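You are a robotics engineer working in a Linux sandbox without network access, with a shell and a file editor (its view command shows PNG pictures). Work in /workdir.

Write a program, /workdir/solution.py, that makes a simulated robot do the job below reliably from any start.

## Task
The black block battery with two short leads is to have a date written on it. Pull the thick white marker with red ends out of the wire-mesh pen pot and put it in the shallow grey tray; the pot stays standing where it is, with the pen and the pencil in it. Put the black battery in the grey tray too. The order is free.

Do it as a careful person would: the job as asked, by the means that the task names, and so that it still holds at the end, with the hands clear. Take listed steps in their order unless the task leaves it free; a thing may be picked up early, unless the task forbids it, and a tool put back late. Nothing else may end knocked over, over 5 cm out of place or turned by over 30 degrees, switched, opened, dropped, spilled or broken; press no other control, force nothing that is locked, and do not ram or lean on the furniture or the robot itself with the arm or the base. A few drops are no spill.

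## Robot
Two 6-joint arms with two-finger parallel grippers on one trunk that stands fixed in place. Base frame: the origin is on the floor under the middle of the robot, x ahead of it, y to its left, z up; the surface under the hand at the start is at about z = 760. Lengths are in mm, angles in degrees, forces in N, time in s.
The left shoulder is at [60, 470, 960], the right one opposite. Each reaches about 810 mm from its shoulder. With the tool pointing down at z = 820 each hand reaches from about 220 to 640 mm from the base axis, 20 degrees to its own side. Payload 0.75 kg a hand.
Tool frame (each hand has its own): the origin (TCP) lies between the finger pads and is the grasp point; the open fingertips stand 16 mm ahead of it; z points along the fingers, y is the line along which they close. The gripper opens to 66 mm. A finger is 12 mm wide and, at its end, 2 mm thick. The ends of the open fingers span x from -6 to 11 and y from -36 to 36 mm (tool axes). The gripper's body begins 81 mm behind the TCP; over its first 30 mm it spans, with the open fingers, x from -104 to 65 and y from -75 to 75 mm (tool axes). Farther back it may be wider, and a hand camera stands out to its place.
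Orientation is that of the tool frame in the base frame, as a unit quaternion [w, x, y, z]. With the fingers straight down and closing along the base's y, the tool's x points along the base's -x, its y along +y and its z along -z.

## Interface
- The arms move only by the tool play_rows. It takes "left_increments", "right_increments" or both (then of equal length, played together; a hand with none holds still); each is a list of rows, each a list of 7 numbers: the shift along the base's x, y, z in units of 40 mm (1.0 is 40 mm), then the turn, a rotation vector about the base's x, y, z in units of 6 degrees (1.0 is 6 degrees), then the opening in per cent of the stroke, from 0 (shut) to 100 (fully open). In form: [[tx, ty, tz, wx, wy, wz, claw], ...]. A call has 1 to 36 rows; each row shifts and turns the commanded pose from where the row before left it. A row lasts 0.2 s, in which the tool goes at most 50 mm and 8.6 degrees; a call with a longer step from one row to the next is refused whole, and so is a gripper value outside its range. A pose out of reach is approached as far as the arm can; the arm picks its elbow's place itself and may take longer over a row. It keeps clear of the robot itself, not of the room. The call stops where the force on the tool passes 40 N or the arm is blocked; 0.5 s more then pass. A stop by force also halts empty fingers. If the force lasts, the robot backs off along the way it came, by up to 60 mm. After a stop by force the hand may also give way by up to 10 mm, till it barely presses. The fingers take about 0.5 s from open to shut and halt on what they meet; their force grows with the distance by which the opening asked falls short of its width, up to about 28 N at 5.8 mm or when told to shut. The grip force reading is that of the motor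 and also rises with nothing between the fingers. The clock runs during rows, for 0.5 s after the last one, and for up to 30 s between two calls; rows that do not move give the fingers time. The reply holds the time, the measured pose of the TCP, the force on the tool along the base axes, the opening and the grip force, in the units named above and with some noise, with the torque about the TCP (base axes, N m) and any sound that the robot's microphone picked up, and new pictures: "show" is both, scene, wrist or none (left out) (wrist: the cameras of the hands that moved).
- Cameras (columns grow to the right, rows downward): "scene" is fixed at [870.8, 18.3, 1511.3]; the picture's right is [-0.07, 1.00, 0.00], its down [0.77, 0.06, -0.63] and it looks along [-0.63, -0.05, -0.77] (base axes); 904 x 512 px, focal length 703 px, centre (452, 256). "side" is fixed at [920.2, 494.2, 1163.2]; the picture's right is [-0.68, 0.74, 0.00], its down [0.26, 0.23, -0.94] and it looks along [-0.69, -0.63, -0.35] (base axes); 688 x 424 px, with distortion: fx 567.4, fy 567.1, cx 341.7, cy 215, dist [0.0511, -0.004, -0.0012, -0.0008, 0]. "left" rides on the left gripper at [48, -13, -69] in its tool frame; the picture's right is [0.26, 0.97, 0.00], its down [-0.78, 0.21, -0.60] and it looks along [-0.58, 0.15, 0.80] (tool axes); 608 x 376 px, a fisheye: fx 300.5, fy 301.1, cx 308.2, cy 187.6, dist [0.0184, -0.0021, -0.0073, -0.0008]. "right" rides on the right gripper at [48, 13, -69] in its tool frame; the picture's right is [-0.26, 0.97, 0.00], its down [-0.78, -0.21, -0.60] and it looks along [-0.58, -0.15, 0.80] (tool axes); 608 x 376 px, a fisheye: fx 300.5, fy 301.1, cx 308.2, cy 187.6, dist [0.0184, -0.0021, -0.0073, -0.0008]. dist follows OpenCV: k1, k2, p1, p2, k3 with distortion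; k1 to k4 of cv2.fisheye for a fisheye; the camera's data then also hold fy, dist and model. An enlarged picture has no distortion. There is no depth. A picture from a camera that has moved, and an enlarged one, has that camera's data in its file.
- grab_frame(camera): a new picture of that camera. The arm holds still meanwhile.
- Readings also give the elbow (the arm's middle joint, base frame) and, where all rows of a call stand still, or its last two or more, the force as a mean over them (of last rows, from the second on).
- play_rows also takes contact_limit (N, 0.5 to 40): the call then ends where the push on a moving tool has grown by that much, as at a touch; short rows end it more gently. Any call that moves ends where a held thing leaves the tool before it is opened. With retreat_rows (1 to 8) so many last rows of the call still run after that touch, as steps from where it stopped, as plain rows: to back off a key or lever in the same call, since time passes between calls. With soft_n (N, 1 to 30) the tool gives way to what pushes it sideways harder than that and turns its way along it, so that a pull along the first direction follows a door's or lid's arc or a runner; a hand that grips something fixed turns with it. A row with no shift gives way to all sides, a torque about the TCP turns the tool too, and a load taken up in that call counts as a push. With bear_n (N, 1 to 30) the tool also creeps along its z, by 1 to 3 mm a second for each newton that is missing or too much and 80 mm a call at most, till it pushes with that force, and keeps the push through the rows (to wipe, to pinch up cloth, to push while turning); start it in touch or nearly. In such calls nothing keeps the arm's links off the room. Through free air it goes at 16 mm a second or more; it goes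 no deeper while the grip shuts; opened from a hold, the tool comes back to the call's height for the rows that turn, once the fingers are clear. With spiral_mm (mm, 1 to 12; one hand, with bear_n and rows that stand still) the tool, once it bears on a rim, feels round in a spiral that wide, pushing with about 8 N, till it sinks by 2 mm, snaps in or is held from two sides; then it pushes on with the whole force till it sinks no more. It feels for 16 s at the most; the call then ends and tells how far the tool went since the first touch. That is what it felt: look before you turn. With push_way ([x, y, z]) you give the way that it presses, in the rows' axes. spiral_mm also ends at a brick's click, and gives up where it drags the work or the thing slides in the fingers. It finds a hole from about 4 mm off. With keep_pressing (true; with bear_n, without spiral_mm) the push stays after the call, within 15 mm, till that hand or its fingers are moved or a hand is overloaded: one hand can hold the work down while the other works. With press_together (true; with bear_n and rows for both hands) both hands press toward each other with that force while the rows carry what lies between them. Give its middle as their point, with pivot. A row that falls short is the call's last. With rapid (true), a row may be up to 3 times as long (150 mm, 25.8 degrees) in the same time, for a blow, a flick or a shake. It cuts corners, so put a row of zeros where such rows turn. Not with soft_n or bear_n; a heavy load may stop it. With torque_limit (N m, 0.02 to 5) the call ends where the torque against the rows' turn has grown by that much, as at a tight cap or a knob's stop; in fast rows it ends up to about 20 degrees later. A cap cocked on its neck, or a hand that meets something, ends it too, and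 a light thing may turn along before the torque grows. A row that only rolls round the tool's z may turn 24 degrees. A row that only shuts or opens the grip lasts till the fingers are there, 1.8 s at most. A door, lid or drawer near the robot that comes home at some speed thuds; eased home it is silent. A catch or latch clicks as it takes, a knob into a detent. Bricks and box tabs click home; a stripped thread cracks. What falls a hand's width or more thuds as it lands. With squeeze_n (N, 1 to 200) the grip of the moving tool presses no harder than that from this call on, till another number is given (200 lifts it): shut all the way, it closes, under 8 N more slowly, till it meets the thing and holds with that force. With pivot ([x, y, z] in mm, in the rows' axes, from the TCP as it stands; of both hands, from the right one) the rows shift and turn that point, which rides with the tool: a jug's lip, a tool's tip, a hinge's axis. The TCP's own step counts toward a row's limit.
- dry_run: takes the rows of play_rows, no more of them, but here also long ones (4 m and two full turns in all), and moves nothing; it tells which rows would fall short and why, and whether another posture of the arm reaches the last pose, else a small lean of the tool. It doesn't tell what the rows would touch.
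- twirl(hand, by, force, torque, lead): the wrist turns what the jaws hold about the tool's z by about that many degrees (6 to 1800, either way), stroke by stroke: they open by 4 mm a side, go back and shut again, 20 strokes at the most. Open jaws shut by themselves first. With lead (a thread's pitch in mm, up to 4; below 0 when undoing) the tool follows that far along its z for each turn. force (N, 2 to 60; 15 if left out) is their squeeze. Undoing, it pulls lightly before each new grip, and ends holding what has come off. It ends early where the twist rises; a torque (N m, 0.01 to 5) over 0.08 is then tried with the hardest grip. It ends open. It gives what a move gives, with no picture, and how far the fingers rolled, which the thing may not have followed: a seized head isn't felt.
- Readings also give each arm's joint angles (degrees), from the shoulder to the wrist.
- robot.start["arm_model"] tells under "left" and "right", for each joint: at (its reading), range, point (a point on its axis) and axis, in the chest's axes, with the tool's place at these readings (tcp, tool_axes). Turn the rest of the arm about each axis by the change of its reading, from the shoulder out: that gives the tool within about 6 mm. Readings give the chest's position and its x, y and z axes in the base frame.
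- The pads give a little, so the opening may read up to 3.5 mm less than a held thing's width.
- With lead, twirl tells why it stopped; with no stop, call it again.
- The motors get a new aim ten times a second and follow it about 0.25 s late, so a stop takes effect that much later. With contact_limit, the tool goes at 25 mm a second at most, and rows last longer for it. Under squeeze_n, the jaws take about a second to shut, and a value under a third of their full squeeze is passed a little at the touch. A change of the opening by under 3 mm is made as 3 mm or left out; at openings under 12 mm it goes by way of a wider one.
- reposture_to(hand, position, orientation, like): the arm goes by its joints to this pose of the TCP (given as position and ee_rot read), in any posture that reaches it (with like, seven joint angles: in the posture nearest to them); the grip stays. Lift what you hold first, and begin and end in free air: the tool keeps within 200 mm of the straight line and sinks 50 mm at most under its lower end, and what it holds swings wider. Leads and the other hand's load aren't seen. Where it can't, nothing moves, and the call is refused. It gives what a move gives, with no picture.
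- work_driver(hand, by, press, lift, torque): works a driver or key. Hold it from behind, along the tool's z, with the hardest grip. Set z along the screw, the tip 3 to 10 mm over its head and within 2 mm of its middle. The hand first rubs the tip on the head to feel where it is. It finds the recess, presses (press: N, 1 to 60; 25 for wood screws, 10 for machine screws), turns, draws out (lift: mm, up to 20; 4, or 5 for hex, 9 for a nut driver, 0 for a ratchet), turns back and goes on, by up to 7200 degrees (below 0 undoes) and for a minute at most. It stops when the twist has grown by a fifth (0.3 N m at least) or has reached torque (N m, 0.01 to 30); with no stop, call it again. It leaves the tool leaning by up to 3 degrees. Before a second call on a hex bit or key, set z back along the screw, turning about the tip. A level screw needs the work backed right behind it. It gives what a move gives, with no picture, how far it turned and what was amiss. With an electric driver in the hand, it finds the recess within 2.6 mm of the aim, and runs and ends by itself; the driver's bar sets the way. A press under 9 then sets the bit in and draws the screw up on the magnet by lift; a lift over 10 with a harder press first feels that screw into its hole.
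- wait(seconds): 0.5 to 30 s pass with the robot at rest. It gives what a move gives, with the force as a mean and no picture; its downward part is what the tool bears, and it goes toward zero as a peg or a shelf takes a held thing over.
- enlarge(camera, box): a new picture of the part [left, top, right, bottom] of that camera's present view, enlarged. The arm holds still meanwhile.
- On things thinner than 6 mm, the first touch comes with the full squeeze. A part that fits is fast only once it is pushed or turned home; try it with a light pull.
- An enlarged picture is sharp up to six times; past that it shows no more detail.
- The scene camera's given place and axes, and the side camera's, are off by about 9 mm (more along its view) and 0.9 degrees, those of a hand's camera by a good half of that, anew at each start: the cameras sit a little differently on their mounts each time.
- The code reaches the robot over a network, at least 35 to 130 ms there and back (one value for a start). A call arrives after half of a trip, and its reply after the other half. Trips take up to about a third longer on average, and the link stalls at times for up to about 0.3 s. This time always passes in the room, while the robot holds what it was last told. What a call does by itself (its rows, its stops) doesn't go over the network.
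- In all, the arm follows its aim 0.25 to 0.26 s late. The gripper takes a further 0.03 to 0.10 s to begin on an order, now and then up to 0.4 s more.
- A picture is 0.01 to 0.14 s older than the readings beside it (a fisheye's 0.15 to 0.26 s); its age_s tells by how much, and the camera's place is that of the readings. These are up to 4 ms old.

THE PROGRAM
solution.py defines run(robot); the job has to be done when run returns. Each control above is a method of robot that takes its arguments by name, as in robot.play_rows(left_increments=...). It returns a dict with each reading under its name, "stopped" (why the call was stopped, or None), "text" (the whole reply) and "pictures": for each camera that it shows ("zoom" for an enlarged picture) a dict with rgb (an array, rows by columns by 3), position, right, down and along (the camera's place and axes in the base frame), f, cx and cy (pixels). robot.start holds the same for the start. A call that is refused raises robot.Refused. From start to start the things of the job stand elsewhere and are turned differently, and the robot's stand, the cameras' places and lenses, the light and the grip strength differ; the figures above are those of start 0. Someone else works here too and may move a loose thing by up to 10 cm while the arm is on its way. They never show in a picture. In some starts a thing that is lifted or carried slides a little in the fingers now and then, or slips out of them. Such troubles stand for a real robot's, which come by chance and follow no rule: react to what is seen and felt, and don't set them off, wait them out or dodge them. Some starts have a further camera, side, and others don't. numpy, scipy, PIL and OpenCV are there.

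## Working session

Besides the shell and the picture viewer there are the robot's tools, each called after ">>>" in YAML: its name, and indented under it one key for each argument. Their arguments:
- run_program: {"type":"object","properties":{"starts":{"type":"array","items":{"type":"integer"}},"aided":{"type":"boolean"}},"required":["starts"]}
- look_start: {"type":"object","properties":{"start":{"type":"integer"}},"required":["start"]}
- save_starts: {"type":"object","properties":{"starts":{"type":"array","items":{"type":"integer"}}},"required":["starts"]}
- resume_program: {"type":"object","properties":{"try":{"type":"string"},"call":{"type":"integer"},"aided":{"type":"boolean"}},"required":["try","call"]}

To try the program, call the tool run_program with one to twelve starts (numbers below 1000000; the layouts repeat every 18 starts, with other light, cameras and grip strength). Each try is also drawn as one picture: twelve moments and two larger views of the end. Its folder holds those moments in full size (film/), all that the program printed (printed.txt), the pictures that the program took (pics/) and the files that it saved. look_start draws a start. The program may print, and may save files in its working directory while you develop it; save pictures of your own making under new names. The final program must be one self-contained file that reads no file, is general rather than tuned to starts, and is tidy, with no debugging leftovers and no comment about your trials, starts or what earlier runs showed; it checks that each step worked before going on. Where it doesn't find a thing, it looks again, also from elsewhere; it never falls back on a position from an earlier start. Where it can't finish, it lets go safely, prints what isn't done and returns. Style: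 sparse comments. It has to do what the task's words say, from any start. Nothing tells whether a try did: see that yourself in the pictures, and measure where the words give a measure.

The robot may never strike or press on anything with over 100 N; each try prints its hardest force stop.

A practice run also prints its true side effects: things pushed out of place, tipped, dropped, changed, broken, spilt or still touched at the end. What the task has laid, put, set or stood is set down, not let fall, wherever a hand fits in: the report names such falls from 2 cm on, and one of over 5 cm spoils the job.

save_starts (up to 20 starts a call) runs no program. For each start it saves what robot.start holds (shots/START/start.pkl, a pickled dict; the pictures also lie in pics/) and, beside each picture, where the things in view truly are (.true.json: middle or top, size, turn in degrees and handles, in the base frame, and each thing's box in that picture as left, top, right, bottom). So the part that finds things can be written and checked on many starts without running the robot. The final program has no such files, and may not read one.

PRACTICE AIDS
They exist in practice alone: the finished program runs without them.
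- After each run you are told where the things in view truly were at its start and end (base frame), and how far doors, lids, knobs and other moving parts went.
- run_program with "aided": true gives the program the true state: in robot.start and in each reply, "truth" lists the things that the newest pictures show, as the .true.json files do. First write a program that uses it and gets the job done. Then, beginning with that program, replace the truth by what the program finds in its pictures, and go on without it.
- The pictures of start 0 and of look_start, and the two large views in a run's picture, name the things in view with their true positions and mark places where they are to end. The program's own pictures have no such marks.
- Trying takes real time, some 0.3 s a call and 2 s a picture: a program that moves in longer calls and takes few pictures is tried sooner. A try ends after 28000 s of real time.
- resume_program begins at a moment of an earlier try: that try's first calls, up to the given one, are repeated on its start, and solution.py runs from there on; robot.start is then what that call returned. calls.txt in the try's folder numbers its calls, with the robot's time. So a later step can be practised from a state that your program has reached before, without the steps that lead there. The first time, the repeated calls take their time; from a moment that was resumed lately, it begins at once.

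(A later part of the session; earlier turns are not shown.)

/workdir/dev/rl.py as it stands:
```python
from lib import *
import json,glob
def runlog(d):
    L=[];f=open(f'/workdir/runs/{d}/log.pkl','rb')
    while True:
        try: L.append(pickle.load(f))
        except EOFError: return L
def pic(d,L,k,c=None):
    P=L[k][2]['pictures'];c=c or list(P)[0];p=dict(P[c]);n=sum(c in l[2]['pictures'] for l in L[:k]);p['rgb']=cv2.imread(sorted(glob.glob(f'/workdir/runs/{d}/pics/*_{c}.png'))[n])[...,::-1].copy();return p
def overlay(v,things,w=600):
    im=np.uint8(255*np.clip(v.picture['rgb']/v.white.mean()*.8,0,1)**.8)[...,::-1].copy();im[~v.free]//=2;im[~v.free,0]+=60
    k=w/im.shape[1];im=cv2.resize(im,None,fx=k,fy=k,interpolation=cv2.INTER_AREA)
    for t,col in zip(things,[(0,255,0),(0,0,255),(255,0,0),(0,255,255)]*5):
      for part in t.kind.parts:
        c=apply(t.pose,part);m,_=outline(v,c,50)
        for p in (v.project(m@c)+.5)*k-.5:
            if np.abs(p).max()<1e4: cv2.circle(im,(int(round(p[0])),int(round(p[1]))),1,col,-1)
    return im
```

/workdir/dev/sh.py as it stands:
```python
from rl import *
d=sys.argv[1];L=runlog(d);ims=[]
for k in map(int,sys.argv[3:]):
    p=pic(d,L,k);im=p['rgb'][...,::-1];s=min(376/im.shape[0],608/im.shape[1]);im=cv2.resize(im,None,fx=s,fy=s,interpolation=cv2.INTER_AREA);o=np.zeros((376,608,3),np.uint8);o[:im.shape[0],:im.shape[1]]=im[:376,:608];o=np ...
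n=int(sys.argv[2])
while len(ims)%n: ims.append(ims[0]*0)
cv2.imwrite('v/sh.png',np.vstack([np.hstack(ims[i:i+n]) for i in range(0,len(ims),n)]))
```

>>> run_program:
  starts: [16,200,201,202,203,204,205,206,207,208]
  aided: true

```text
start 16: the program ran to its end; ended at 203 s after 108 calls; force stops 0; side effects: none; picture: runs/016_start16/film.png
truly, at the start (base frame, mm): marker pen middle [522.0, 16.0, 831.0], turned 17.0 degrees; parts tray top [406.0, 203.0, 764.0], turned -132.0 degrees; torch battery middle [411.0, -168.0, 770.0], turned -174.0 degrees; pen middle [519.0, -28.0, 835.0], turned 92.0 degrees; pencil middle [548.0, -16.0, 849.0], turned 151.0 degrees; pen pot middle [520.0, 0.0, 809.0], turned -90.0 degrees; parts tray middle [406.0, 203.0, 772.0], turned -132.0 degrees; stylus middle [620.0, -301.0, 764.0], turned 75.0 degrees; treble knob middle [649.0, 152.0, 771.0], turned to 50.0 degrees (shut -135.0, open 135.0); bass knob middle [654.0, 133.0, 771.0], turned to -0.0 degrees (shut -135.0, open 135.0); volume knob middle [658.0, 114.0, 771.0], turned to 70.0 degrees (shut 0.0, open 270.0); torch reflector middle [711.0, -157.0, 777.0], turned -58.0 degrees; torch tail cap middle [670.0, 320.0, 844.0], turned -90.0 degrees; phone middle [701.0, 36.0, 764.0], turned -78.0 degrees; red clip jaw middle [730.0, -79.0, 767.0], turned to -0.0 degrees (shut 0.0, open 14.0)
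truly, at the end (base frame, mm): marker pen middle [445.0, 202.0, 773.0], turned -126.0 degrees; parts tray top [406.0, 203.0, 764.0], turned -132.0 degrees; torch battery middle [403.0, 222.0, 774.0], turned -41.0 degrees; block battery middle [605.0, -479.0, 768.0], turned 82.0 degrees; red probe middle [662.0, -516.0, 765.0], turned 90.0 degrees
truly, parts that move: treble knob turns from -135 (shut) to 135 (open) degrees: 50 at the start, 50 to 50 on the way, 50 at the end; bass knob turns from -135 (shut) to 135 (open) degrees: -0 at the start, -0 to -0 on the way, -0 at the end; volume knob turns from 0 (shut) to 270 (open) degrees: 70 at the start, 70 to 70 on the way, 70 at the end; red clip jaw turns from 0 (shut) to 14 (open) degrees: -0 at the start, -0 to -0 on the way, -0 at the end; cell tester sliding contact slides from 0 (shut) to 12 (open) mm: 0 at the start, 0 to 0 on the way, 0 at the end; pocket torch switch slides from 0 (shut) to 6 (open) mm: -0 at the start, -0 to -0 on the way, -0 at the end; small black clip jaw turns from 0 (shut) to 14 (open) degrees: -0 at the start, -0 to -0 on the way, -0 at the end
[40] Trying again: the battery is not before the fingers
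[108] Both lie in the tray.

start 200: the program ran to its end; ended at 126 s after 63 calls; force stops 0; side effects: none; picture: runs/016_start200/film.png
truly, at the start (base frame, mm): marker pen middle [472.0, -34.0, 831.0], turned 17.0 degrees; parts tray top [389.0, 122.0, 764.0], turned -102.0 degrees; torch battery middle [385.0, -205.0, 770.0], turned 159.0 degrees; pen middle [469.0, -78.0, 835.0], turned 92.0 degrees; pencil middle [498.0, -66.0, 849.0], turned 151.0 degrees; pen pot middle [470.0, -50.0, 809.0], turned -90.0 degrees; parts tray middle [389.0, 122.0, 772.0], turned -102.0 degrees; stylus middle [570.0, -351.0, 764.0], turned 75.0 degrees; torch reflector middle [661.0, -207.0, 777.0], turned -58.0 degrees; volume knob middle [608.0, 64.0, 771.0], turned to 70.0 degrees (shut 0.0, open 270.0); phone middle [651.0, -14.0, 764.0], turned -78.0 degrees; bass knob middle [604.0, 83.0, 771.0], turned to -0.0 degrees (shut -135.0, open 135.0); treble knob middle [599.0, 102.0, 771.0], turned to 50.0 degrees (shut -135.0, open 135.0); red clip jaw middle [680.0, -129.0, 767.0], turned to -0.0 degrees (shut 0.0, open 14.0); red clip middle [679.0, -129.0, 764.0], turned 164.0 degrees; black lamp wire middle [689.0, -187.0, 782.0]
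truly, at the end (base frame, mm): marker pen middle [413.0, 107.0, 774.0], turned -98.0 degrees; parts tray top [386.0, 119.0, 764.0], turned -102.0 degrees; torch battery middle [379.0, 77.0, 774.0], turned -100.0 degrees; sponge middle [420.0, 650.0, 776.0]; block battery middle [555.0, -529.0, 768.0], turned 82.0 degrees; glass fuse middle [556.0, -610.0, 763.0], turned -75.0 degrees; stylus middle [570.0, -351.0, 764.0], turned 75.0 degrees; red probe middle [612.0, -566.0, 765.0], turned 90.0 degrees; circuit board middle [655.0, -445.0, 767.0], turned -84.0 degrees
truly, parts that move: volume knob turns from 0 (shut) to 270 (open) degrees: 70 at the start, 70 to 70 on the way, 70 at the end; bass knob turns from -135 (shut) to 135 (open) degrees: -0 at the start, -0 to -0 on the way, -0 at the end; treble knob turns from -135 (shut) to 135 (open) degrees: 50 at the start, 50 to 50 on the way, 50 at the end; red clip jaw turns from 0 (shut) to 14 (open) degrees: -0 at the start, -0 to -0 on the way, -0 at the end; pocket torch switch slides from 0 (shut) to 6 (open) mm: -0 at the start, -0 to -0 on the way, -0 at the end
[63] Both lie in the tray.

start 201: the program ran to its end; ended at 204 s after 104 calls; force stops 0; side effects: none; picture: runs/016_start201/film.png
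truly, at the start (base frame, mm): marker pen middle [472.0, -34.0, 831.0], turned 17.0 degrees; parts tray top [383.0, 161.0, 764.0], turned -23.0 degrees; torch battery middle [482.0, -218.0, 770.0], turned 14.0 degrees; pen middle [469.0, -78.0, 835.0], turned 92.0 degrees; pencil middle [498.0, -66.0, 849.0], turned 151.0 degrees; pen pot middle [470.0, -50.0, 809.0], turned -90.0 degrees; parts tray middle [383.0, 161.0, 772.0], turned -23.0 degrees; torch tail cap middle [620.0, 270.0, 844.0], turned -90.0 degrees; treble knob middle [599.0, 102.0, 771.0], turned to 50.0 degrees (shut -135.0, open 135.0); bass knob middle [604.0, 83.0, 771.0], turned to -0.0 degrees (shut -135.0, open 135.0); volume knob middle [608.0, 64.0, 771.0], turned to 70.0 degrees (shut 0.0, open 270.0); pocket torch middle [620.0, 270.0, 798.0], turned -90.0 degrees; stylus middle [570.0, -351.0, 764.0], turned 75.0 degrees; torch reflector middle [661.0, -207.0, 777.0], turned -58.0 degrees; phone middle [651.0, -14.0, 764.0], turned -78.0 degrees; red clip jaw middle [680.0, -129.0, 767.0], turned to -0.0 degrees (shut 0.0, open 14.0)
truly, at the end (base frame, mm): marker pen middle [376.0, 147.0, 773.0], turned 158.0 degrees; parts tray top [387.0, 161.0, 764.0], turned -23.0 degrees; torch battery middle [420.0, 173.0, 774.0], turned -132.0 degrees; sponge middle [420.0, 650.0, 776.0]; stylus middle [570.0, -351.0, 764.0], turned 75.0 degrees; block battery middle [555.0, -529.0, 768.0], turned 82.0 degrees; rechargeable cell middle [605.0, 542.0, 771.0], turned -91.0 degrees; rechargeable cell middle [605.0, 610.0, 771.0], turned -95.0 degrees; pen middle [469.0, -78.0, 835.0], turned 92.0 degrees; cell tester sliding contact middle [640.0, 445.0, 790.0], slid to 0.0 (shut 0.0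, open 12.0); pencil middle [498.0, -66.0, 849.0], turned 151.0 degrees; cell tray middle [635.0, 575.0, 767.0], turned -90.0 degrees; rechargeable cell middle [661.0, 542.0, 771.0], turned -83.0 degrees
truly, parts that move: treble knob turns from -135 (shut) to 135 (open) degrees: 50 at the start, 50 to 50 on the way, 50 at the end; bass knob turns from -135 (shut) to 135 (open) degrees: -0 at the start, -0 to -0 on the way, -0 at the end; volume knob turns from 0 (shut) to 270 (open) degrees: 70 at the start, 70 to 70 on the way, 70 at the end; red clip jaw turns from 0 (shut) to 14 (open) degrees: -0 at the start, -0 to -0 on the way, -0 at the end; cell tester sliding contact slides from 0 (shut) to 12 (open) mm: 0 at the start, 0 to 0 on the way, 0 at the end; torch slide switch slides from 0 (shut) to 4 (open) mm: 0 at the start, 0 to 0 on the way, 0 at the end; pocket torch switch slides from 0 (shut) to 6 (open) mm: -0 at the start, -0 to -0 on the way, -0 at the end
[39] Trying again: the battery is not before the fingers
[104] Both lie in the tray.

start 202: the program ran to its end; ended at 142 s after 69 calls; force stops 0; side effects: none; picture: runs/016_start202/film.png
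truly, at the start (base frame, mm): marker pen middle [422.0, -83.0, 831.0], turned 17.0 degrees; parts tray top [391.0, 143.0, 764.0], turned 167.0 degrees; torch battery middle [452.0, -188.0, 770.0], turned -140.0 degrees; pencil middle [448.0, -116.0, 849.0], turned 151.0 degrees; pen middle [419.0, -128.0, 835.0], turned 92.0 degrees; pen pot middle [420.0, -100.0, 809.0], turned -90.0 degrees; parts tray middle [391.0, 143.0, 772.0], turned 167.0 degrees; torch tail cap middle [570.0, 220.0, 844.0], turned -90.0 degrees; pocket torch switch middle [555.0, 220.0, 802.0], slid to -0.0 (shut 0.0, open 6.0); treble knob middle [549.0, 52.0, 771.0], turned to 50.0 degrees (shut -135.0, open 135.0); bass knob middle [554.0, 33.0, 771.0], turned to -0.0 degrees (shut -135.0, open 135.0); pocket torch middle [570.0, 220.0, 798.0], turned -90.0 degrees; volume knob middle [558.0, 14.0, 771.0], turned to 70.0 degrees (shut 0.0, open 270.0); amplifier middle [607.0, 45.0, 770.0], turned 102.0 degrees; phone middle [601.0, -64.0, 764.0], turned -78.0 degrees; torch reflector middle [611.0, -257.0, 777.0], turned -58.0 degrees
truly, at the end (base frame, mm): marker pen middle [367.0, 108.0, 774.0], turned 179.0 degrees; parts tray top [392.0, 136.0, 764.0], turned 166.0 degrees; torch battery middle [374.0, 148.0, 774.0], turned -105.0 degrees; sponge middle [370.0, 600.0, 776.0]; block battery middle [505.0, -579.0, 768.0], turned 82.0 degrees; stylus middle [520.0, -401.0, 764.0], turned 75.0 degrees; glass fuse middle [506.0, -660.0, 763.0], turned -75.0 degrees; rechargeable cell middle [555.0, 560.0, 771.0], turned -95.0 degrees; rechargeable cell middle [555.0, 492.0, 771.0], turned -91.0 degrees; circuit board middle [605.0, -495.0, 767.0], turned -84.0 degrees; red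 probe middle [562.0, -616.0, 765.0], turned 90.0 degrees; cell tray middle [585.0, 525.0, 767.0], turned -90.0 degrees; pen middle [419.0, -128.0, 835.0], turned 92.0 degrees; cell tester sliding contact middle [590.0, 395.0, 790.0], slid to 0.0 (shut 0.0, open 12.0); pencil middle [448.0, -116.0, 849.0], turned 151.0 degrees; rechargeable cell middle [611.0, 560.0, 771.0], turned -87.0 degrees
truly, parts that move: pocket torch switch slides from 0 (shut) to 6 (open) mm: -0 at the start, -0 to -0 on the way, -0 at the end; treble knob turns from -135 (shut) to 135 (open) degrees: 50 at the start, 50 to 50 on the way, 50 at the end; bass knob turns from -135 (shut) to 135 (open) degrees: -0 at the start, -0 to -0 on the way, -0 at the end; volume knob turns from 0 (shut) to 270 (open) degrees: 70 at the start, 70 to 70 on the way, 70 at the end; cell tester sliding contact slides from 0 (shut) to 12 (open) mm: 0 at the start, 0 to 0 on the way, 0 at the end; red clip jaw turns from 0 (shut) to 14 (open) degrees: -0 at the start, -0 to -0 on the way, -0 at the end; phone power button slides from 0 (shut) to 0 (open) mm: -0 at the start, -0 to -0 on the way, -0 at the end; phone volume down button slides from 0 (shut) to 0 (open) mm: -0 at the start, -0 to -0 on the way, -0 at the end
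[69] Both lie in the tray.

start 203: the program ran to its end; ended at 176 s after 88 calls; force stops 0; side effects: pot of pens pencil2 was pushed out of place; picture: runs/016_start203/film.png
truly, at the start (base frame, mm): marker pen middle [422.0, -83.0, 831.0], turned 17.0 degrees; parts tray top [331.0, 86.0, 764.0], turned 174.0 degrees; torch battery middle [446.0, -185.0, 770.0], turned -150.0 degrees; pencil middle [448.0, -116.0, 849.0], turned 151.0 degrees; pen middle [419.0, -128.0, 835.0], turned 92.0 degrees; pen pot middle [420.0, -100.0, 809.0], turned -90.0 degrees; parts tray middle [331.0, 86.0, 772.0], turned 174.0 degrees; torch reflector middle [611.0, -257.0, 777.0], turned -58.0 degrees; stylus middle [520.0, -401.0, 764.0], turned 75.0 degrees; black lamp wire middle [639.0, -237.0, 782.0]; red clip jaw middle [630.0, -179.0, 767.0], turned to -0.0 degrees (shut 0.0, open 14.0); yellow lamp wire middle [645.0, -247.0, 779.0]; phone middle [601.0, -64.0, 764.0], turned -78.0 degrees; red lamp wire middle [648.0, -250.0, 781.0]; torch tail cap middle [570.0, 220.0, 844.0], turned -90.0 degrees; volume knob middle [558.0, 14.0, 771.0], turned to 70.0 degrees (shut 0.0, open 270.0)
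truly, at the end (base frame, mm): marker pen middle [298.0, 70.0, 774.0], turned -16.0 degrees; parts tray top [328.0, 91.0, 764.0], turned 174.0 degrees; torch battery middle [364.0, 106.0, 774.0], turned -152.0 degrees; sponge middle [370.0, 600.0, 776.0]; block battery middle [505.0, -579.0, 768.0], turned 82.0 degrees; stylus middle [520.0, -401.0, 764.0], turned 75.0 degrees; rechargeable cell middle [555.0, 492.0, 771.0], turned -91.0 degrees; rechargeable cell middle [555.0, 560.0, 771.0], turned -95.0 degrees; cell tester sliding contact middle [590.0, 395.0, 790.0], slid to 0.0 (shut 0.0, open 12.0); cell tray middle [585.0, 525.0, 767.0], turned -90.0 degrees; circuit board middle [605.0, -495.0, 767.0], turned -84.0 degrees; red probe middle [562.0, -616.0, 765.0], turned 90.0 degrees; rechargeable cell middle [611.0, 492.0, 771.0], turned -83.0 degrees; torch tail cap middle [570.0, 220.0, 844.0], turned -90.0 degrees; pen middle [419.0, -128.0, 835.0], turned 92.0 degrees; rechargeable cell middle [611.0, 560.0, 771.0], turned -87.0 degrees
truly, parts that move: red clip jaw turns from 0 (shut) to 14 (open) degrees: -0 at the start, -0 to -0 on the way, -0 at the end; volume knob turns from 0 (shut) to 270 (open) degrees: 70 at the start, 70 to 70 on the way, 70 at the end; cell tester sliding contact slides from 0 (shut) to 12 (open) mm: 0 at the start, 0 to 0 on the way, 0 at the end; treble knob turns from -135 (shut) to 135 (open) degrees: 50 at the start, 50 to 50 on the way, 50 at the end; bass knob turns from -135 (shut) to 135 (open) degrees: -0 at the start, -0 to -0 on the way, -0 at the end; pocket torch switch slides from 0 (shut) to 6 (open) mm: -0 at the start, -0 to -0 on the way, -0 at the end
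[48] Trying again: the marker is not before the fingers
[88] Both lie in the tray.

start 204: the program ran to its end; ended at 195 s after 103 calls; force stops 0; side effects: none; picture: runs/016_start204/film.png
truly, at the start (base frame, mm): marker pen middle [472.0, 17.0, 831.0], turned 17.0 degrees; parts tray top [387.0, 215.0, 764.0], turned -58.0 degrees; torch battery middle [435.0, -149.0, 770.0], turned -128.0 degrees; parts tray middle [387.0, 215.0, 772.0], turned -58.0 degrees; pen middle [469.0, -28.0, 835.0], turned 92.0 degrees; pencil middle [498.0, -16.0, 849.0], turned 151.0 degrees; pen pot middle [470.0, 0.0, 809.0], turned -90.0 degrees; torch tail cap middle [620.0, 320.0, 844.0], turned -90.0 degrees; pocket torch switch middle [605.0, 320.0, 802.0], slid to -0.0 (shut 0.0, open 6.0); treble knob middle [599.0, 152.0, 771.0], turned to 50.0 degrees (shut -135.0, open 135.0); bass knob middle [604.0, 133.0, 771.0], turned to -0.0 degrees (shut -135.0, open 135.0); pocket torch middle [620.0, 320.0, 798.0], turned -90.0 degrees; volume knob middle [608.0, 114.0, 771.0], turned to 70.0 degrees (shut 0.0, open 270.0); amplifier middle [657.0, 145.0, 770.0], turned 103.0 degrees
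truly, at the end (base frame, mm): marker pen middle [363.0, 202.0, 773.0], turned 131.0 degrees; parts tray top [387.0, 215.0, 764.0], turned -58.0 degrees; torch battery middle [404.0, 216.0, 774.0], turned -154.0 degrees; sponge middle [420.0, 700.0, 776.0]; block battery middle [555.0, -479.0, 768.0], turned 82.0 degrees; stylus middle [570.0, -300.0, 764.0], turned 75.0 degrees; red probe middle [612.0, -516.0, 765.0], turned 90.0 degrees; cell tester sliding contact middle [640.0, 495.0, 790.0], slid to 0.0 (shut 0.0, open 12.0)
truly, parts that move: pocket torch switch slides from 0 (shut) to 6 (open) mm: -0 at the start, -0 to -0 on the way, -0 at the end; treble knob turns from -135 (shut) to 135 (open) degrees: 50 at the start, 50 to 50 on the way, 50 at the end; bass knob turns from -135 (shut) to 135 (open) degrees: -0 at the start, -0 to -0 on the way, -0 at the end; volume knob turns from 0 (shut) to 270 (open) degrees: 70 at the start, 70 to 70 on the way, 70 at the end; cell tester sliding contact slides from 0 (shut) to 12 (open) mm: 0 at the start, 0 to 0 on the way, 0 at the end; red clip jaw turns from 0 (shut) to 14 (open) degrees: -0 at the start, -0 to -0 on the way, -0 at the end; small black clip jaw turns from 0 (shut) to 14 (open) degrees: -0 at the start, -0 to -0 on the way, -0 at the end
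[11] Trying again: the battery is not before the fingers
[103] Both lie in the tray.

start 205: the program ran to its end; ended at 620 s after 275 calls; force stops 0; side effects: none; picture: runs/016_start205/film.png
truly, at the start (base frame, mm): marker pen middle [472.0, 67.0, 831.0], turned 17.0 degrees; parts tray top [434.0, 201.0, 764.0], turned 176.0 degrees; torch battery middle [481.0, -175.0, 770.0], turned 175.0 degrees; parts tray middle [434.0, 201.0, 772.0], turned 176.0 degrees; pencil middle [498.0, 34.0, 849.0], turned 151.0 degrees; pen middle [469.0, 22.0, 835.0], turned 92.0 degrees; pen pot middle [470.0, 50.0, 809.0], turned -90.0 degrees; torch tail cap middle [620.0, 370.0, 844.0], turned -90.0 degrees; pocket torch switch middle [605.0, 370.0, 802.0], slid to -0.0 (shut 0.0, open 6.0); treble knob middle [599.0, 202.0, 771.0], turned to 50.0 degrees (shut -135.0, open 135.0); bass knob middle [604.0, 183.0, 771.0], turned to -0.0 degrees (shut -135.0, open 135.0); volume knob middle [608.0, 164.0, 771.0], turned to 70.0 degrees (shut 0.0, open 270.0); pocket torch middle [620.0, 370.0, 798.0], turned -90.0 degrees; amplifier middle [657.0, 195.0, 770.0], turned 103.0 degrees; phone middle [651.0, 87.0, 764.0], turned -78.0 degrees; amplifier power plug middle [713.0, 231.0, 770.0], turned 103.0 degrees
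truly, at the end (base frame, mm): marker pen middle [420.0, 208.0, 774.0], turned 0.0 degrees; parts tray top [432.0, 204.0, 764.0], turned 176.0 degrees; torch battery middle [329.0, -87.0, 770.0], turned 11.0 degrees; block battery middle [555.0, -429.0, 768.0], turned 82.0 degrees; stylus middle [570.0, -250.0, 764.0], turned 75.0 degrees; glass fuse middle [556.0, -510.0, 763.0], turned -75.0 degrees; red probe middle [612.0, -466.0, 765.0], turned 90.0 degrees; rechargeable cell middle [605.0, 642.0, 771.0], turned -91.0 degrees
truly, parts that move: pocket torch switch slides from 0 (shut) to 6 (open) mm: -0 at the start, -0 to -0 on the way, -0 at the end; treble knob turns from -135 (shut) to 135 (open) degrees: 50 at the start, 50 to 50 on the way, 50 at the end; bass knob turns from -135 (shut) to 135 (open) degrees: -0 at the start, -0 to -0 on the way, -0 at the end; volume knob turns from 0 (shut) to 270 (open) degrees: 70 at the start, 70 to 70 on the way, 70 at the end; red clip jaw turns from 0 (shut) to 14 (open) degrees: -0 at the start, -0 to -0 on the way, -0 at the end; cell tester sliding contact slides from 0 (shut) to 12 (open) mm: 0 at the start, 0 to 0 on the way, 0 at the end; cell charger sliding contact slides from 0 (shut) to 12 (open) mm: 0 at the start, 0 to 0 on the way, 0 at the end
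[38] Trying again: the battery is not where it was seen
[44] Trying again: the battery is not where it was seen
[71] Trying again: the battery is not where it was seen
[129] Trying again: the battery is not where it was seen
[142] Trying again: the battery is not where it was seen
[167] Trying again: the battery is out of reach
[196] Trying again: the battery is not where it was seen
[221] Trying again: the battery is out of reach
[249] Trying again: the battery is not where it was seen
[274] Trying again: the battery is out of reach
[275] Not done: the tray does not hold the battery.

start 206: the program ran to its end; ended at 436 s after 194 calls; force stops 0; side effects: none; picture: runs/016_start206/film.png
truly, at the start (base frame, mm): marker pen middle [472.0, -83.0, 831.0], turned 17.0 degrees; parts tray top [393.0, 167.0, 764.0], turned 136.0 degrees; torch battery middle [383.0, -153.0, 770.0], turned -136.0 degrees; pen middle [469.0, -128.0, 835.0], turned 92.0 degrees; pencil middle [498.0, -116.0, 849.0], turned 151.0 degrees; pen pot middle [470.0, -100.0, 809.0], turned -90.0 degrees; parts tray middle [393.0, 167.0, 772.0], turned 136.0 degrees; torch tail cap middle [620.0, 220.0, 844.0], turned -90.0 degrees; pocket torch switch middle [605.0, 220.0, 802.0], slid to -0.0 (shut 0.0, open 6.0); volume knob middle [608.0, 14.0, 771.0], turned to 70.0 degrees (shut 0.0, open 270.0); bass knob middle [604.0, 33.0, 771.0], turned to -0.0 degrees (shut -135.0, open 135.0); treble knob middle [599.0, 52.0, 771.0], turned to 50.0 degrees (shut -135.0, open 135.0); pocket torch middle [620.0, 220.0, 798.0], turned -90.0 degrees; phone middle [651.0, -63.0, 764.0], turned -78.0 degrees; torch reflector middle [661.0, -257.0, 777.0], turned -58.0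 degrees; red clip jaw middle [680.0, -178.0, 767.0], turned to -0.0 degrees (shut 0.0, open 14.0)
truly, at the end (base frame, mm): marker pen middle [397.0, 162.0, 774.0], turned 133.0 degrees; parts tray top [392.0, 168.0, 764.0], turned 136.0 degrees; torch battery middle [440.0, 175.0, 774.0], turned 42.0 degrees; sponge middle [420.0, 600.0, 776.0]; stylus middle [570.0, -400.0, 764.0], turned 75.0 degrees; block battery middle [555.0, -579.0, 768.0], turned 82.0 degrees; pen middle [469.0, -128.0, 835.0], turned 92.0 degrees; cell tray middle [635.0, 525.0, 767.0], turned -90.0 degrees; pencil middle [498.0, -116.0, 849.0], turned 151.0 degrees; cell tester sliding contact middle [640.0, 395.0, 790.0], slid to 0.0 (shut 0.0, open 12.0); circuit board middle [655.0, -495.0, 767.0], turned -84.0 degrees
truly, parts that move: pocket torch switch slides from 0 (shut) to 6 (open) mm: -0 at the start, -0 to -0 on the way, -0 at the end; volume knob turns from 0 (shut) to 270 (open) degrees: 70 at the start, 70 to 70 on the way, 70 at the end; bass knob turns from -135 (shut) to 135 (open) degrees: -0 at the start, -0 to -0 on the way, -0 at the end; treble knob turns from -135 (shut) to 135 (open) degrees: 50 at the start, 50 to 50 on the way, 50 at the end; red clip jaw turns from 0 (shut) to 14 (open) degrees: -0 at the start, -0 to -0 on the way, -0 at the end; cell tester sliding contact slides from 0 (shut) to 12 (open) mm: 0 at the start, 0 to 0 on the way, 0 at the end; torch slide switch slides from 0 (shut) to 4 (open) mm: 0 at the start, 0 to 0 on the way, 0 at the end
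[14] Trying again: the battery is not where it was seen
[27] Trying again: the battery is not where it was seen
[65] Trying again: the fingers did not get round the battery
[194] Both lie in the tray.

start 207: the program ran to its end; ended at 195 s after 105 calls; force stops 0; side effects: none; picture: runs/016_start207/film.png
truly, at the start (base frame, mm): marker pen middle [499.0, 664.0, 831.0], turned 62.0 degrees; parts tray top [271.0, 757.0, 764.0], turned 97.0 degrees; torch battery middle [661.0, 472.0, 770.0], turned 98.0 degrees; pen middle [528.0, 630.0, 835.0], turned 137.0 degrees; pencil middle [540.0, 659.0, 849.0], turned -164.0 degrees; pen pot middle [509.0, 651.0, 809.0], turned -45.0 degrees
truly, at the end (base frame, mm): marker pen middle [246.0, 750.0, 774.0], turned -90.0 degrees; parts tray top [271.0, 755.0, 764.0], turned 97.0 degrees; torch battery middle [299.0, 746.0, 774.0], turned 7.0 degrees; pen middle [528.0, 630.0, 835.0], turned 137.0 degrees; pencil middle [540.0, 659.0, 849.0], turned -164.0 degrees; pen pot middle [509.0, 651.0, 809.0], turned -45.0 degrees
truly, parts that move: treble knob turns from -135 (shut) to 135 (open) degrees: 50 at the start, 50 to 50 on the way, 50 at the end; bass knob turns from -135 (shut) to 135 (open) degrees: -0 at the start, -0 to -0 on the way, -0 at the end; volume knob turns from 0 (shut) to 270 (open) degrees: 70 at the start, 70 to 70 on the way, 70 at the end; red clip jaw turns from 0 (shut) to 14 (open) degrees: -0 at the start, -0 to -0 on the way, -0 at the end; torch slide switch slides from 0 (shut) to 4 (open) mm: 0 at the start, 0 to 0 on the way, 0 at the end; pocket torch switch slides from 0 (shut) to 6 (open) mm: -0 at the start, -0 to -0 on the way, -0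 at the end; cell tester sliding contact slides from 0 (shut) to 12 (open) mm: 0 at the start, 0 to 0 on the way, 0 at the end
[15] Trying again: the fingers did not close on the battery
[28] Trying again: the battery is not before the fingers
[105] Both lie in the tray.

start 208: the program ran to its end; ended at 210 s after 117 calls; force stops 0; side effects: none; picture: runs/016_start208/film.png
truly, at the start (base frame, mm): marker pen middle [522.0, 17.0, 831.0], turned 17.0 degrees; parts tray top [449.0, 204.0, 764.0], turned -122.0 degrees; torch battery middle [445.0, -150.0, 770.0], turned -88.0 degrees; pen middle [519.0, -28.0, 835.0], turned 92.0 degrees; pencil middle [548.0, -16.0, 849.0], turned 151.0 degrees; pen pot middle [520.0, 0.0, 809.0], turned -90.0 degrees; parts tray middle [449.0, 204.0, 772.0], turned -122.0 degrees; stylus middle [620.0, -300.0, 764.0], turned 75.0 degrees
truly, at the end (base frame, mm): marker pen middle [468.0, 189.0, 774.0], turned -112.0 degrees; parts tray top [450.0, 202.0, 764.0], turned -122.0 degrees; torch battery middle [431.0, 201.0, 774.0], turned -29.0 degrees; sponge middle [470.0, 700.0, 776.0]; rechargeable cell middle [655.0, 592.0, 771.0], turned -91.0 degrees; parts tray middle [450.0, 202.0, 772.0], turned -122.0 degrees
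truly, parts that move: red clip jaw turns from 0 (shut) to 14 (open) degrees: -0 at the start, -0 to -0 on the way, -0 at the end; phone power button slides from 0 (shut) to 0 (open) mm: -0 at the start, -0 to -0 on the way, -0 at the end; torch slide switch slides from 0 (shut) to 4 (open) mm: 0 at the start, 0 to 0 on the way, 0 at the end; volume knob turns from 0 (shut) to 270 (open) degrees: 70 at the start, 70 to 70 on the way, 70 at the end; bass knob turns from -135 (shut) to 135 (open) degrees: -0 at the start, -0 to -0 on the way, -0 at the end; treble knob turns from -135 (shut) to 135 (open) degrees: 50 at the start, 50 to 50 on the way, 50 at the end; pocket torch switch slides from 0 (shut) to 6 (open) mm: -0 at the start, -0 to -0 on the way, -0 at the end
[16] Trying again: the battery is not before the fingers
[117] Both lie in the tray.
```

```bash
cd /workdir; grep -v "^   \[.* at " runs/016_start205/trace.txt | sed -n '1,62p' | cut -c1-260
```

```text
      TRUE marker pen [472.  67. 831.] yaw 17.0 tilt 90
      TRUE torch battery [ 481. -175.  770.] yaw 175.0 tilt 0
      TRUE parts tray [434. 201. 772.] yaw 176.0 tilt 0
      TRUE pen pot [470.  50. 809.] yaw -90.0 tilt 0
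[0] travel left [382. 261. 994.] [ 301.  535. 1030.] 288.0 ([[342.0, 398.0, 1012.0]], 0)
[1] travel right [ 276.  -89. 1053.] [ 301. -535. 1030.] 447.0 ([[289.0, -312.0, 1042.0]], 0)
[5] seen scene tray(430,210,772 yaw-4 el0 s0.74) pot(469,59,809 yaw-1 el0 s0.60) marker(475,73,833 yaw-59 el90 s0.53) battery(491,-153,770 yaw-4 el0 s0.87)
[5] plan right cost 0 85 relay [ 493. -153.  779.] z [ 0.  0. -1.] y [0.08 1.   0.  ]
[5] travel left [ 302.  534. 1030.] [ 276.  595. 1030.] 66.0 ([[289.0, 564.0, 1030.0]], 0)
[6] travel right [ 297. -533. 1033.] [ 478. -152.  889.] 446.0 ([[388.0, -342.0, 961.0]], 0)
[8] mount right [ 2.   1.3 -7.6] 0.65
[8] seek battery(306,-373,774 yaw98 el0 s0.48) battery(306,-373,774 yaw98 el0 s0.48) battery(483,78,771 yaw101 el0 s0.02) battery(487,-160,772 yaw-3 el-0 s0.84) battery(667,-101,768 yaw-10 el0 s0.46) battery(646,-299,769 yaw8 el0 s0.07) battery(784,-184,773 ya
[8] plan right cost 0 88 relay [ 490. -160.  779.] z [ 0.  0. -1.] y [0.06 1.   0.  ]
[13] track battery(486,-162,773 yaw-3 el-0 s0.83) [-1.3 -1.7  3.5] [0.6 0.1 0.4]
[13] miss [-1.3  0.5 31. ]
[16] track battery(486,-164,769 yaw-3 el-1 s0.82) [-0.4 -1.6 -0.9] [-2.3  1.1 -0.3]
[16] miss [ 1.2 -0.9  1.7]
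[18] touch -3.4 rise -4.3
      TRUE torch battery [ 481. -172.  770.] yaw 175.0 tilt 0
[19] width 21.1
      TRUE torch battery [ 473. -179.  788.] yaw 175.0 tilt 3
      TRUE torch battery [ 482. -172.  813.] yaw 175.0 tilt 0
[21] travel right [ 490. -162.  820.] [323. -94. 827.] 387.0 ([[326.0, -128.0, 823.0]], -360)
      TRUE torch battery [ 402. -147.  823.] yaw -80.0 tilt 6
      TRUE torch battery [339. -86. 841.] yaw 10.0 tilt 5
      TRUE torch battery [332. -85. 812.] yaw 11.0 tilt 4
[24] goal [323. -94. 777.] [327. -93. 770.] z [-0. -0. -1.] 35.0
      TRUE torch battery [331. -86. 807.] yaw 11.0 tilt 4
      TRUE torch battery [333. -82. 805.] yaw 10.0 tilt 4
      TRUE torch battery [332. -84. 795.] yaw 10.0 tilt 4
      TRUE torch battery [332. -83. 772.] yaw 10.0 tilt 4
[29] above 4.2
      TRUE torch battery [330. -88. 772.] yaw 10.0 tilt 4
      TRUE torch battery [329. -87. 770.] yaw 11.0 tilt 0
[32] travel right [322. -97. 873.] [ 310. -470. 1030.] 405.0 ([[316.0, -284.0, 951.0]], 360)
[36] seen scene tray(430,211,772 yaw-4 el0 s0.65) pot(469,59,809 yaw-2 el0 s0.60) marker(475,73,833 yaw-61 el90 s0.53) battery(323,-88,770 yaw10 el0 s1.03)
[36] plan left cost 22 26 tray [324. -86. 788.] z [ 0.19 -0.24 -0.95] y [-0.17  0.95 -0.28]
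[36] travel left [ 275.  593. 1031.] [289. -62. 891.] 670.0 ([[282.0, 265.0, 961.0]], 0)
[38] mount left [-1.7 -7.3 -5.1] 0.65
[38] seek battery(415,-527,770 yaw135 el-0 s0.41) battery(165,40,771 yaw93 el-0 s0.48) battery(648,73,768 yaw12 el-0 s0.06) battery(539,191,769 yaw80 el-0 s0.11) battery(683,260,769 yaw23 el0 s0.01) battery(415,-526,770 yaw135 el-0 s0.42) battery(321,-88,778 y
[38] !! Trying again: the battery is not where it was seen
[38] travel left [290. -56. 889.] [ 276.  595. 1030.] 666.0 ([[283.0, 270.0, 959.0]], 0)
[42] seen scene tray(430,211,772 yaw-4 el-0 s0.66) pot(469,59,809 yaw-2 el0 s0.59) marker(475,73,833 yaw-61 el90 s0.53) battery(323,-88,770 yaw10 el0 s1.02)
[42] plan left cost 22 26 tray [324. -86. 788.] z [ 0.19 -0.24 -0.95] y [-0.17  0.95 -0.28]
[42] travel left [ 276.  588. 1036.] [289. -62. 891.] 666.0 ([[283.0, 263.0, 963.0]], 0)
[44] seek battery(407,-522,770 yaw134 el-0 s0.45) battery(222,-20,769 yaw99 el-0 s0.00) battery(165,42,772 yaw92 el-0 s0.45) battery(494,89,771 yaw29 el-0 s0.00) battery(644,72,770 yaw11 el0 s0.06) battery(548,182,771 yaw121 el-0 s0.00) battery(767,148,770 yaw
[44] !! Trying again: the battery is not where it was seen
[44] travel left [291. -56. 885.] [ 276.  595. 1030.] 667.0 ([[284.0, 269.0, 958.0]], 0)
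[47] seen scene tray(430,211,772 yaw-4 el0 s0.65) pot(469,59,809 yaw-2 el0 s0.59) marker(475,73,833 yaw-62 el90 s0.52)
[51] seen side tray(429,208,772 yaw-4 el-0 s0.84) pot(468,50,809 yaw3 el-0 s0.57) battery(821,-773,770 yaw128 el-0 s0.40)
[51] travel left [ 275.  589. 1034.] [ 347.  150. 1010.] 446.0 ([[311.0, 370.0, 1022.0]], 0)
[53] seen None tray(432,215,772 yaw-3 el-0 s0.52) pot(470,64,809 yaw18 el0 s0.78) battery(482,436,772 yaw34 el-0 s0.39)
[53] travel left [ 345.  156. 1008.] [ 469.  336. 1010.] 219.0 ([[407.0, 246.0, 1009.0]], 0)
[55] seen None pot(476,54,809 yaw-0 el-0 s0.48) battery(407,-122,771 yaw109 el-0 s0.42)
[55] travel left [ 468.  333. 1009.] [ 149.   49. 1010.] 427.0 ([[308.0, 191.0, 1009.0]], 0)
[57] seen None tray(800,-563,772 yaw4 el-0 s0.20) pot(478,65,809 yaw0 el0 s0.70) battery(411,225,772 yaw5 el-0 s0.39)
[57] travel left [ 152.   53. 1010.] [ 260.  246. 1010.] 222.0 ([[206.0, 150.0, 1010.0]], 0)
[59] seen None tray(433,222,772 yaw-3 el-0 s0.86) pot(471,69,809 yaw-11 el0 s0.69) battery(891,-524,773 yaw60 el0 s0.40)
[59] travel left [ 262.  241. 1011.] [ 276.  595. 1030.] 354.0 ([[269.0, 418.0, 1021.0]], 0)
[60] travel right [ 312. -465. 1043.] [ 302. -115. 1010.] 352.0 ([[307.0, -290.0, 1027.0]], 0)
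[62] seen None tray(426,226,772 yaw178 el-0 s0.54) pot(465,66,809 yaw-3 el-0 s0.79) battery(659,-91,768 yaw159 el-0 s0.63)
[62] travel right [ 302. -118. 1012.] [  92.  -41. 1010.] 223.0 ([[197.0, -80.0, 1011.0]], 0)
```

```bash
cd /workdir; grep -n "" runs/016_start203/trace.txt | sed -n '52,125p' | cut -c1-190
```

```text
52:   [31] t54.8 right at [380.2 104.8 796.6] err [-0.1  0.1 -0.5] [ 0.2 -0.1  0. ] F [-1.0, -1.2, 7.9] w 20.6 sl 38.0 
53:[31] above 9.6
54:      TRUE torch battery [367. 100. 775.] yaw -154.0 tilt 14
55:   [32] t55.8 right at [379.1 102.4 795.1] err [ -1.1  -2.4 -15.5] [-0.9  0.4  0.1] F [2.8, 5.2, -0.5] w 20.6 sl 38.0 
56:      TRUE torch battery [367. 103. 774.] yaw -152.0 tilt 0
57:   [33] t57.2 right at [377.1 100.2 792.9] err [-2.  -2.2 -2.2] [-0.7  0.7 -0.2] F [-2.8, -6.3, -1.1] w 34.8 sl 38.0 
58:   [34] t59.5 right at [377.1 100.1 872.3] err [  0.   -0.1 -20.6] [-1.8  0.9  0.2] F [-0.3, -0.7, -8.4] w 34.8 sl 26.0 
59:[34] travel right [377. 100. 872.] [ 310. -470. 1030.] 619.0 ([[344.0, -105.0, 1011.0]], 0)
60:   [35] t65.0 right at [ 312.9 -462.6 1061.5] err [ 2.9  7.4 31.4] [ 1.9 -2.1 -0.2] F [6.3, 1.2, -2.3] w 34.8 sl 74.0 
61:   [36] t66.3 right at [ 308.  -470.2 1036.2] err [-2.  -0.2  6.1] [-0.  -0.8 -0.2] F [3.4, 1.7, 5.8] w 34.8 sl 81.0 
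62:[39] seen scene tray(297,91,772 yaw-5 el-0 s0.66) pot(390,-95,809 yaw-9 el-0 s0.76) marker(393,-80,832 yaw-52 el90 s0.75) battery(339,117,770 yaw28 el-0 s1.00)
63:[39] plan left cost 34 52 tray [395. -76. 884.] z [-0.33 -0.9  -0.28] y [ 0.94 -0.34 -0.  ]
64:[39] travel left [ 298.  534. 1036.] [433.  28. 900.] 541.0 ([[365.0, 281.0, 968.0]], 0)
65:   [40] t79.2 left at [433.5  32.3 895.2] err [ 0.6  4.6 -4.9] [0.4 0.9 0. ] F [-10.1, 7.8, 5.4] w 66.0 sl 52.0 
66:[41] mount left [-2.3 -1.9 -1.5] 0.56
67:[41] seek marker(430,-72,748 yaw-52 el90 s0.46) marker(429,-98,840 yaw-48 el90 s0.80)
68:[41] plan left cost 42 49 tray [430. -92. 884.] z [-0.17 -0.97 -0.17] y [ 0.98 -0.17 -0.  ]
69:[41] travel left [433.  32. 887.] [449.  17. 888.] 22.0 ([[441.0, 24.0, 887.0]], 0)
70:   [42] t85.7 left at [452.1  16.  891.7] err [ 2.8 -1.   3.9] [-0.5 -0.8  0.1] F [3.9, -1.5, 4.2] w 66.0 sl 43.0 
71:[43] seek marker(428,-103,833 yaw-44 el90 s0.66)
72:[43] plan left cost 42 50 tray [429. -98. 884.] z [-0.17 -0.97 -0.17] y [ 0.98 -0.17 -0.  ]
73:   [44] t89.1 left at [438.8 -23.1 891.9] err [-2.7  1.9 -4.6] [ 0.4  0.3 -0.1] F [-15.5, 11.6, 6.1] w 48.0 sl 47.0 
74:   [45] t90.4 left at [435.5 -58.6 889.6] err [ 0.   0.3 -0.8] [ 0.3  0.2 -0.1] F [-14.8, 14.4, 5.5] w 48.0 sl 47.0 
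75:[46] track marker(424,-118,839 yaw-44 el90 s0.64) [ -4.  -15.3   7.9] [-0. -0. -0.]
76:[46] miss [-11.5  -1.2  54.2]
77:   [47] t93.5 left at [ 426.4 -112.7  882.2] err [ 1.8  0.3 -1.3] [-0.  -0.  -0.1] F [-16.2, 18.2, 5.8] w 48.0 sl 25.0 
78:[48] track marker(429,-127,858 yaw-43 el90 s0.46) [ 5.3 -8.9 26.2] [-0.  0. -0.]
79:[48] !! Trying again: the marker is not before the fingers
80:   [49] t95.5 left at [ 425.9 -113.1  880.8] err [ -0.5  -0.3 -15.5] [0.6 0.9 0.2] F [-2.3, 2.9, -3.0] w 48.0 sl 25.0 
81:   [50] t96.9 left at [ 425.7 -113.1  880.6] err [-0.2  0.  -0.2] [0.3 0.3 0. ] F [0.2, 0.7, -2.4] w 64.1 sl 25.0 
82:   [51] t99.1 left at [ 429.1 -116.5  964.4] err [  3.4  -3.4 -16.2] [1.  0.9 0.1] F [-0.8, 1.4, -8.0] w 64.1 sl 19.0 
83:[51] travel left [ 429. -116.  964.] [ 310.  470. 1030.] 615.0 ([[450.0, 17.0, 997.0]], 0)
84:   [52] t104.7 left at [ 311.3  468.4 1067.6] err [ 1.3 -1.6 37.5] [ 0.2 -1.4 -3.6] F [12.8, -1.4, 5.5] w 64.1 sl 70.0 
85:   [53] t106.0 left at [ 307.8  471.3 1032.7] err [-2.2  1.3  2.6] [ 0.5 -0.3  0.2] F [6.3, -0.7, 5.9] w 64.1 sl 82.0 
86:[56] seen scene tray(297,91,772 yaw-5 el-0 s0.66) pot(390,-95,809 yaw-7 el-0 s0.74) marker(394,-80,831 yaw-50 el90 s0.67) battery(339,117,770 yaw28 el-0 s0.94)
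87:[56] plan left cost 36 53 tray [396. -75. 884.] z [-0.33 -0.9  -0.28] y [ 0.94 -0.34 -0.  ]
88:[56] travel left [ 308.  471. 1033.] [433.  28. 900.] 480.0 ([[370.0, 250.0, 966.0]], 0)
89:   [57] t118.0 left at [430.4  32.  894. ] err [-2.8  4.2 -5.7] [0.7 1.2 0. ] F [-15.7, 9.1, 3.7] w 64.1 sl 52.0 
90:[58] seek marker(429,-88,820 yaw-38 el90 s1.00)
91:[58] plan left cost 41 49 tray [430. -83. 884.] z [-0.17 -0.97 -0.17] y [ 0.98 -0.17 -0.  ]
92:[58] travel left [431.  31. 906.] [450.  26. 888.] 27.0 ([[440.0, 29.0, 897.0]], 0)
93:   [59] t124.0 left at [451.   24.7 892.1] err [ 1.3 -1.5  4.3] [-0.3 -0.9 -0.2] F [2.1, -0.4, 5.2] w 64.1 sl 42.0 
94:[60] seek marker(429,-99,834 yaw-29 el90 s0.75)
95:[60] plan left cost 41 48 tray [430. -93. 884.] z [-0.17 -0.97 -0.17] y [ 0.98 -0.17 -0.  ]
96:   [61] t127.4 left at [441.  -18.4 892.6] err [-2.1  2.1 -3.9] [ 0.2  0.2 -0.3] F [-15.6, 12.0, 5.3] w 48.0 sl 47.0 
97:   [62] t128.6 left at [436.9 -54.5 889.1] err [-0.2 -0.  -1.3] [ 0.3 -0.   0. ] F [-16.8, 13.8, 6.0] w 48.0 sl 48.0 
98:[63] track marker(429,-82,827 yaw-22 el90 s0.64) [-0.1 16.3 -4.5] [-0.  0.  0.]
99:[63] miss [ 6.  -2.8 24.6]
100:   [64] t131.2 left at [430.  -76.7 883.4] err [-0.2  0.3 -0.1] [ 0.4  0.  -0. ] F [-14.7, 14.4, 6.5] w 48.0 sl 41.0 
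101:[65] track marker(429,-82,831 yaw-28 el90 s0.60) [-0.5  0.4 -0.2] [0. 0. 0.]
102:[65] miss [ 0.2 -0.5 -0.3]
103:      TRUE marker pen [423. -85. 832.] yaw 168.0 tilt 90
104:   [66] t133.5 left at [431.  -78.4 884.1] err [ 0.9 -1.5  0.4] [-0.1  0.4  0.2] F [-15.3, 13.5, 6.3] w 15.6 sl 40.0 
105:[66] width 15.6
106:   [67] t134.9 left at [430.  -79.6 884.3] err [ -0.    2.7 -24.8] [1.  1.4 0.1] F [5.0, -2.5, -7.0] w 15.6 sl 41.0 
107:      TRUE marker pen [421. -89. 851.] yaw 95.0 tilt 90
108:   [68] t136.4 left at [429.1 -83.2 904. ] err [-0.9 -0.9 -5.3] [0.6 0.4 0.2] F [4.7, -3.4, -8.5] w 15.6 sl 45.0 
109:      TRUE marker pen [422. -90. 874.] yaw 70.0 tilt 91
110:   [69] t137.8 left at [429.7 -84.6 926.9] err [-0.3 -2.3 -2.1] [ 0.1  0.  -0.1] F [0.6, -1.0, -8.3] w 15.6 sl 44.0 
111:      TRUE marker pen [424. -90. 899.] yaw 73.0 tilt 90
112:   [70] t139.3 left at [430.6 -83.4 952.4] err [ 0.6 -1.1  0.5] [ 0.   0.1 -0.3] F [0.3, -1.6, -8.7] w 15.6 sl 42.0 
113:      TRUE marker pen [424. -89. 925.] yaw 55.0 tilt 91
114:   [71] t140.7 left at [430.6 -82.9 978.2] err [ 0.6 -0.6  0.8] [-0.1 -0.1 -0. ] F [2.6, -2.8, -8.4] w 15.6 sl 42.0 
115:      TRUE marker pen [425. -89. 949.] yaw 59.0 tilt 91
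116:   [72] t142.2 left at [ 431.1  -83.  1002.4] err [ 1.1 -0.7 -0.8] [ 0. -0. -0.] F [-0.7, -0.3, -8.2] w 15.6 sl 39.0 
117:[72] travel left [ 431.  -83. 1002.] [244.  87. 832.] 1261.0 ([[497.0, 162.0, 977.0]], 0)
118:      TRUE marker pen [294.  77. 859.] yaw -19.0 tilt 124
119:   [73] t148.0 left at [242.9  93.1 868.6] err [-0.8  5.9 36.5] [ 0.9  2.6 -2.8] F [-5.3, 14.7, -0.4] w 15.4 sl 41.0 
120:      TRUE marker pen [298.  69. 829.] yaw -17.0 tilt 125
121:   [74] t149.2 left at [245.4  82.9 835.9] err [ 1.7 -4.3  3.8] [-0.6 -0.4 -0.1] F [2.3, -2.3, 6.5] w 15.4 sl 48.0 
122:[75] tray tray(296,92,764 yaw-4 el1 s0.75) [ 0.1 -5.1 -8.4] [-0.5 -0.6  1.2]
123:[75] goal [244.  81. 782.] [295.  69. 775.] z [ 0.1  -0.02 -0.99] 50.0
124:      TRUE marker pen [295.  70. 804.] yaw -15.0 tilt 124
125:   [76] t151.4 left at [243.   83.6 822.2] err [-1.   2.7 -1.9] [ 0.5  0.3 -0.1] F [-1.6, 5.5, 4.7] w 15.6 sl 49.0 
```

```bash
cd /workdir/dev; python sh.py 016_start203 3 41 43 46 48 58 60 63 65 66 2>&1 | tail -1;  python sh.py 016_start203 3 41 43 46 48 58 63; cp ../v/sh.png ../v/a.png; python sh.py 016_start205 2 38 44
```

```text
IndexError: list index out of range
```

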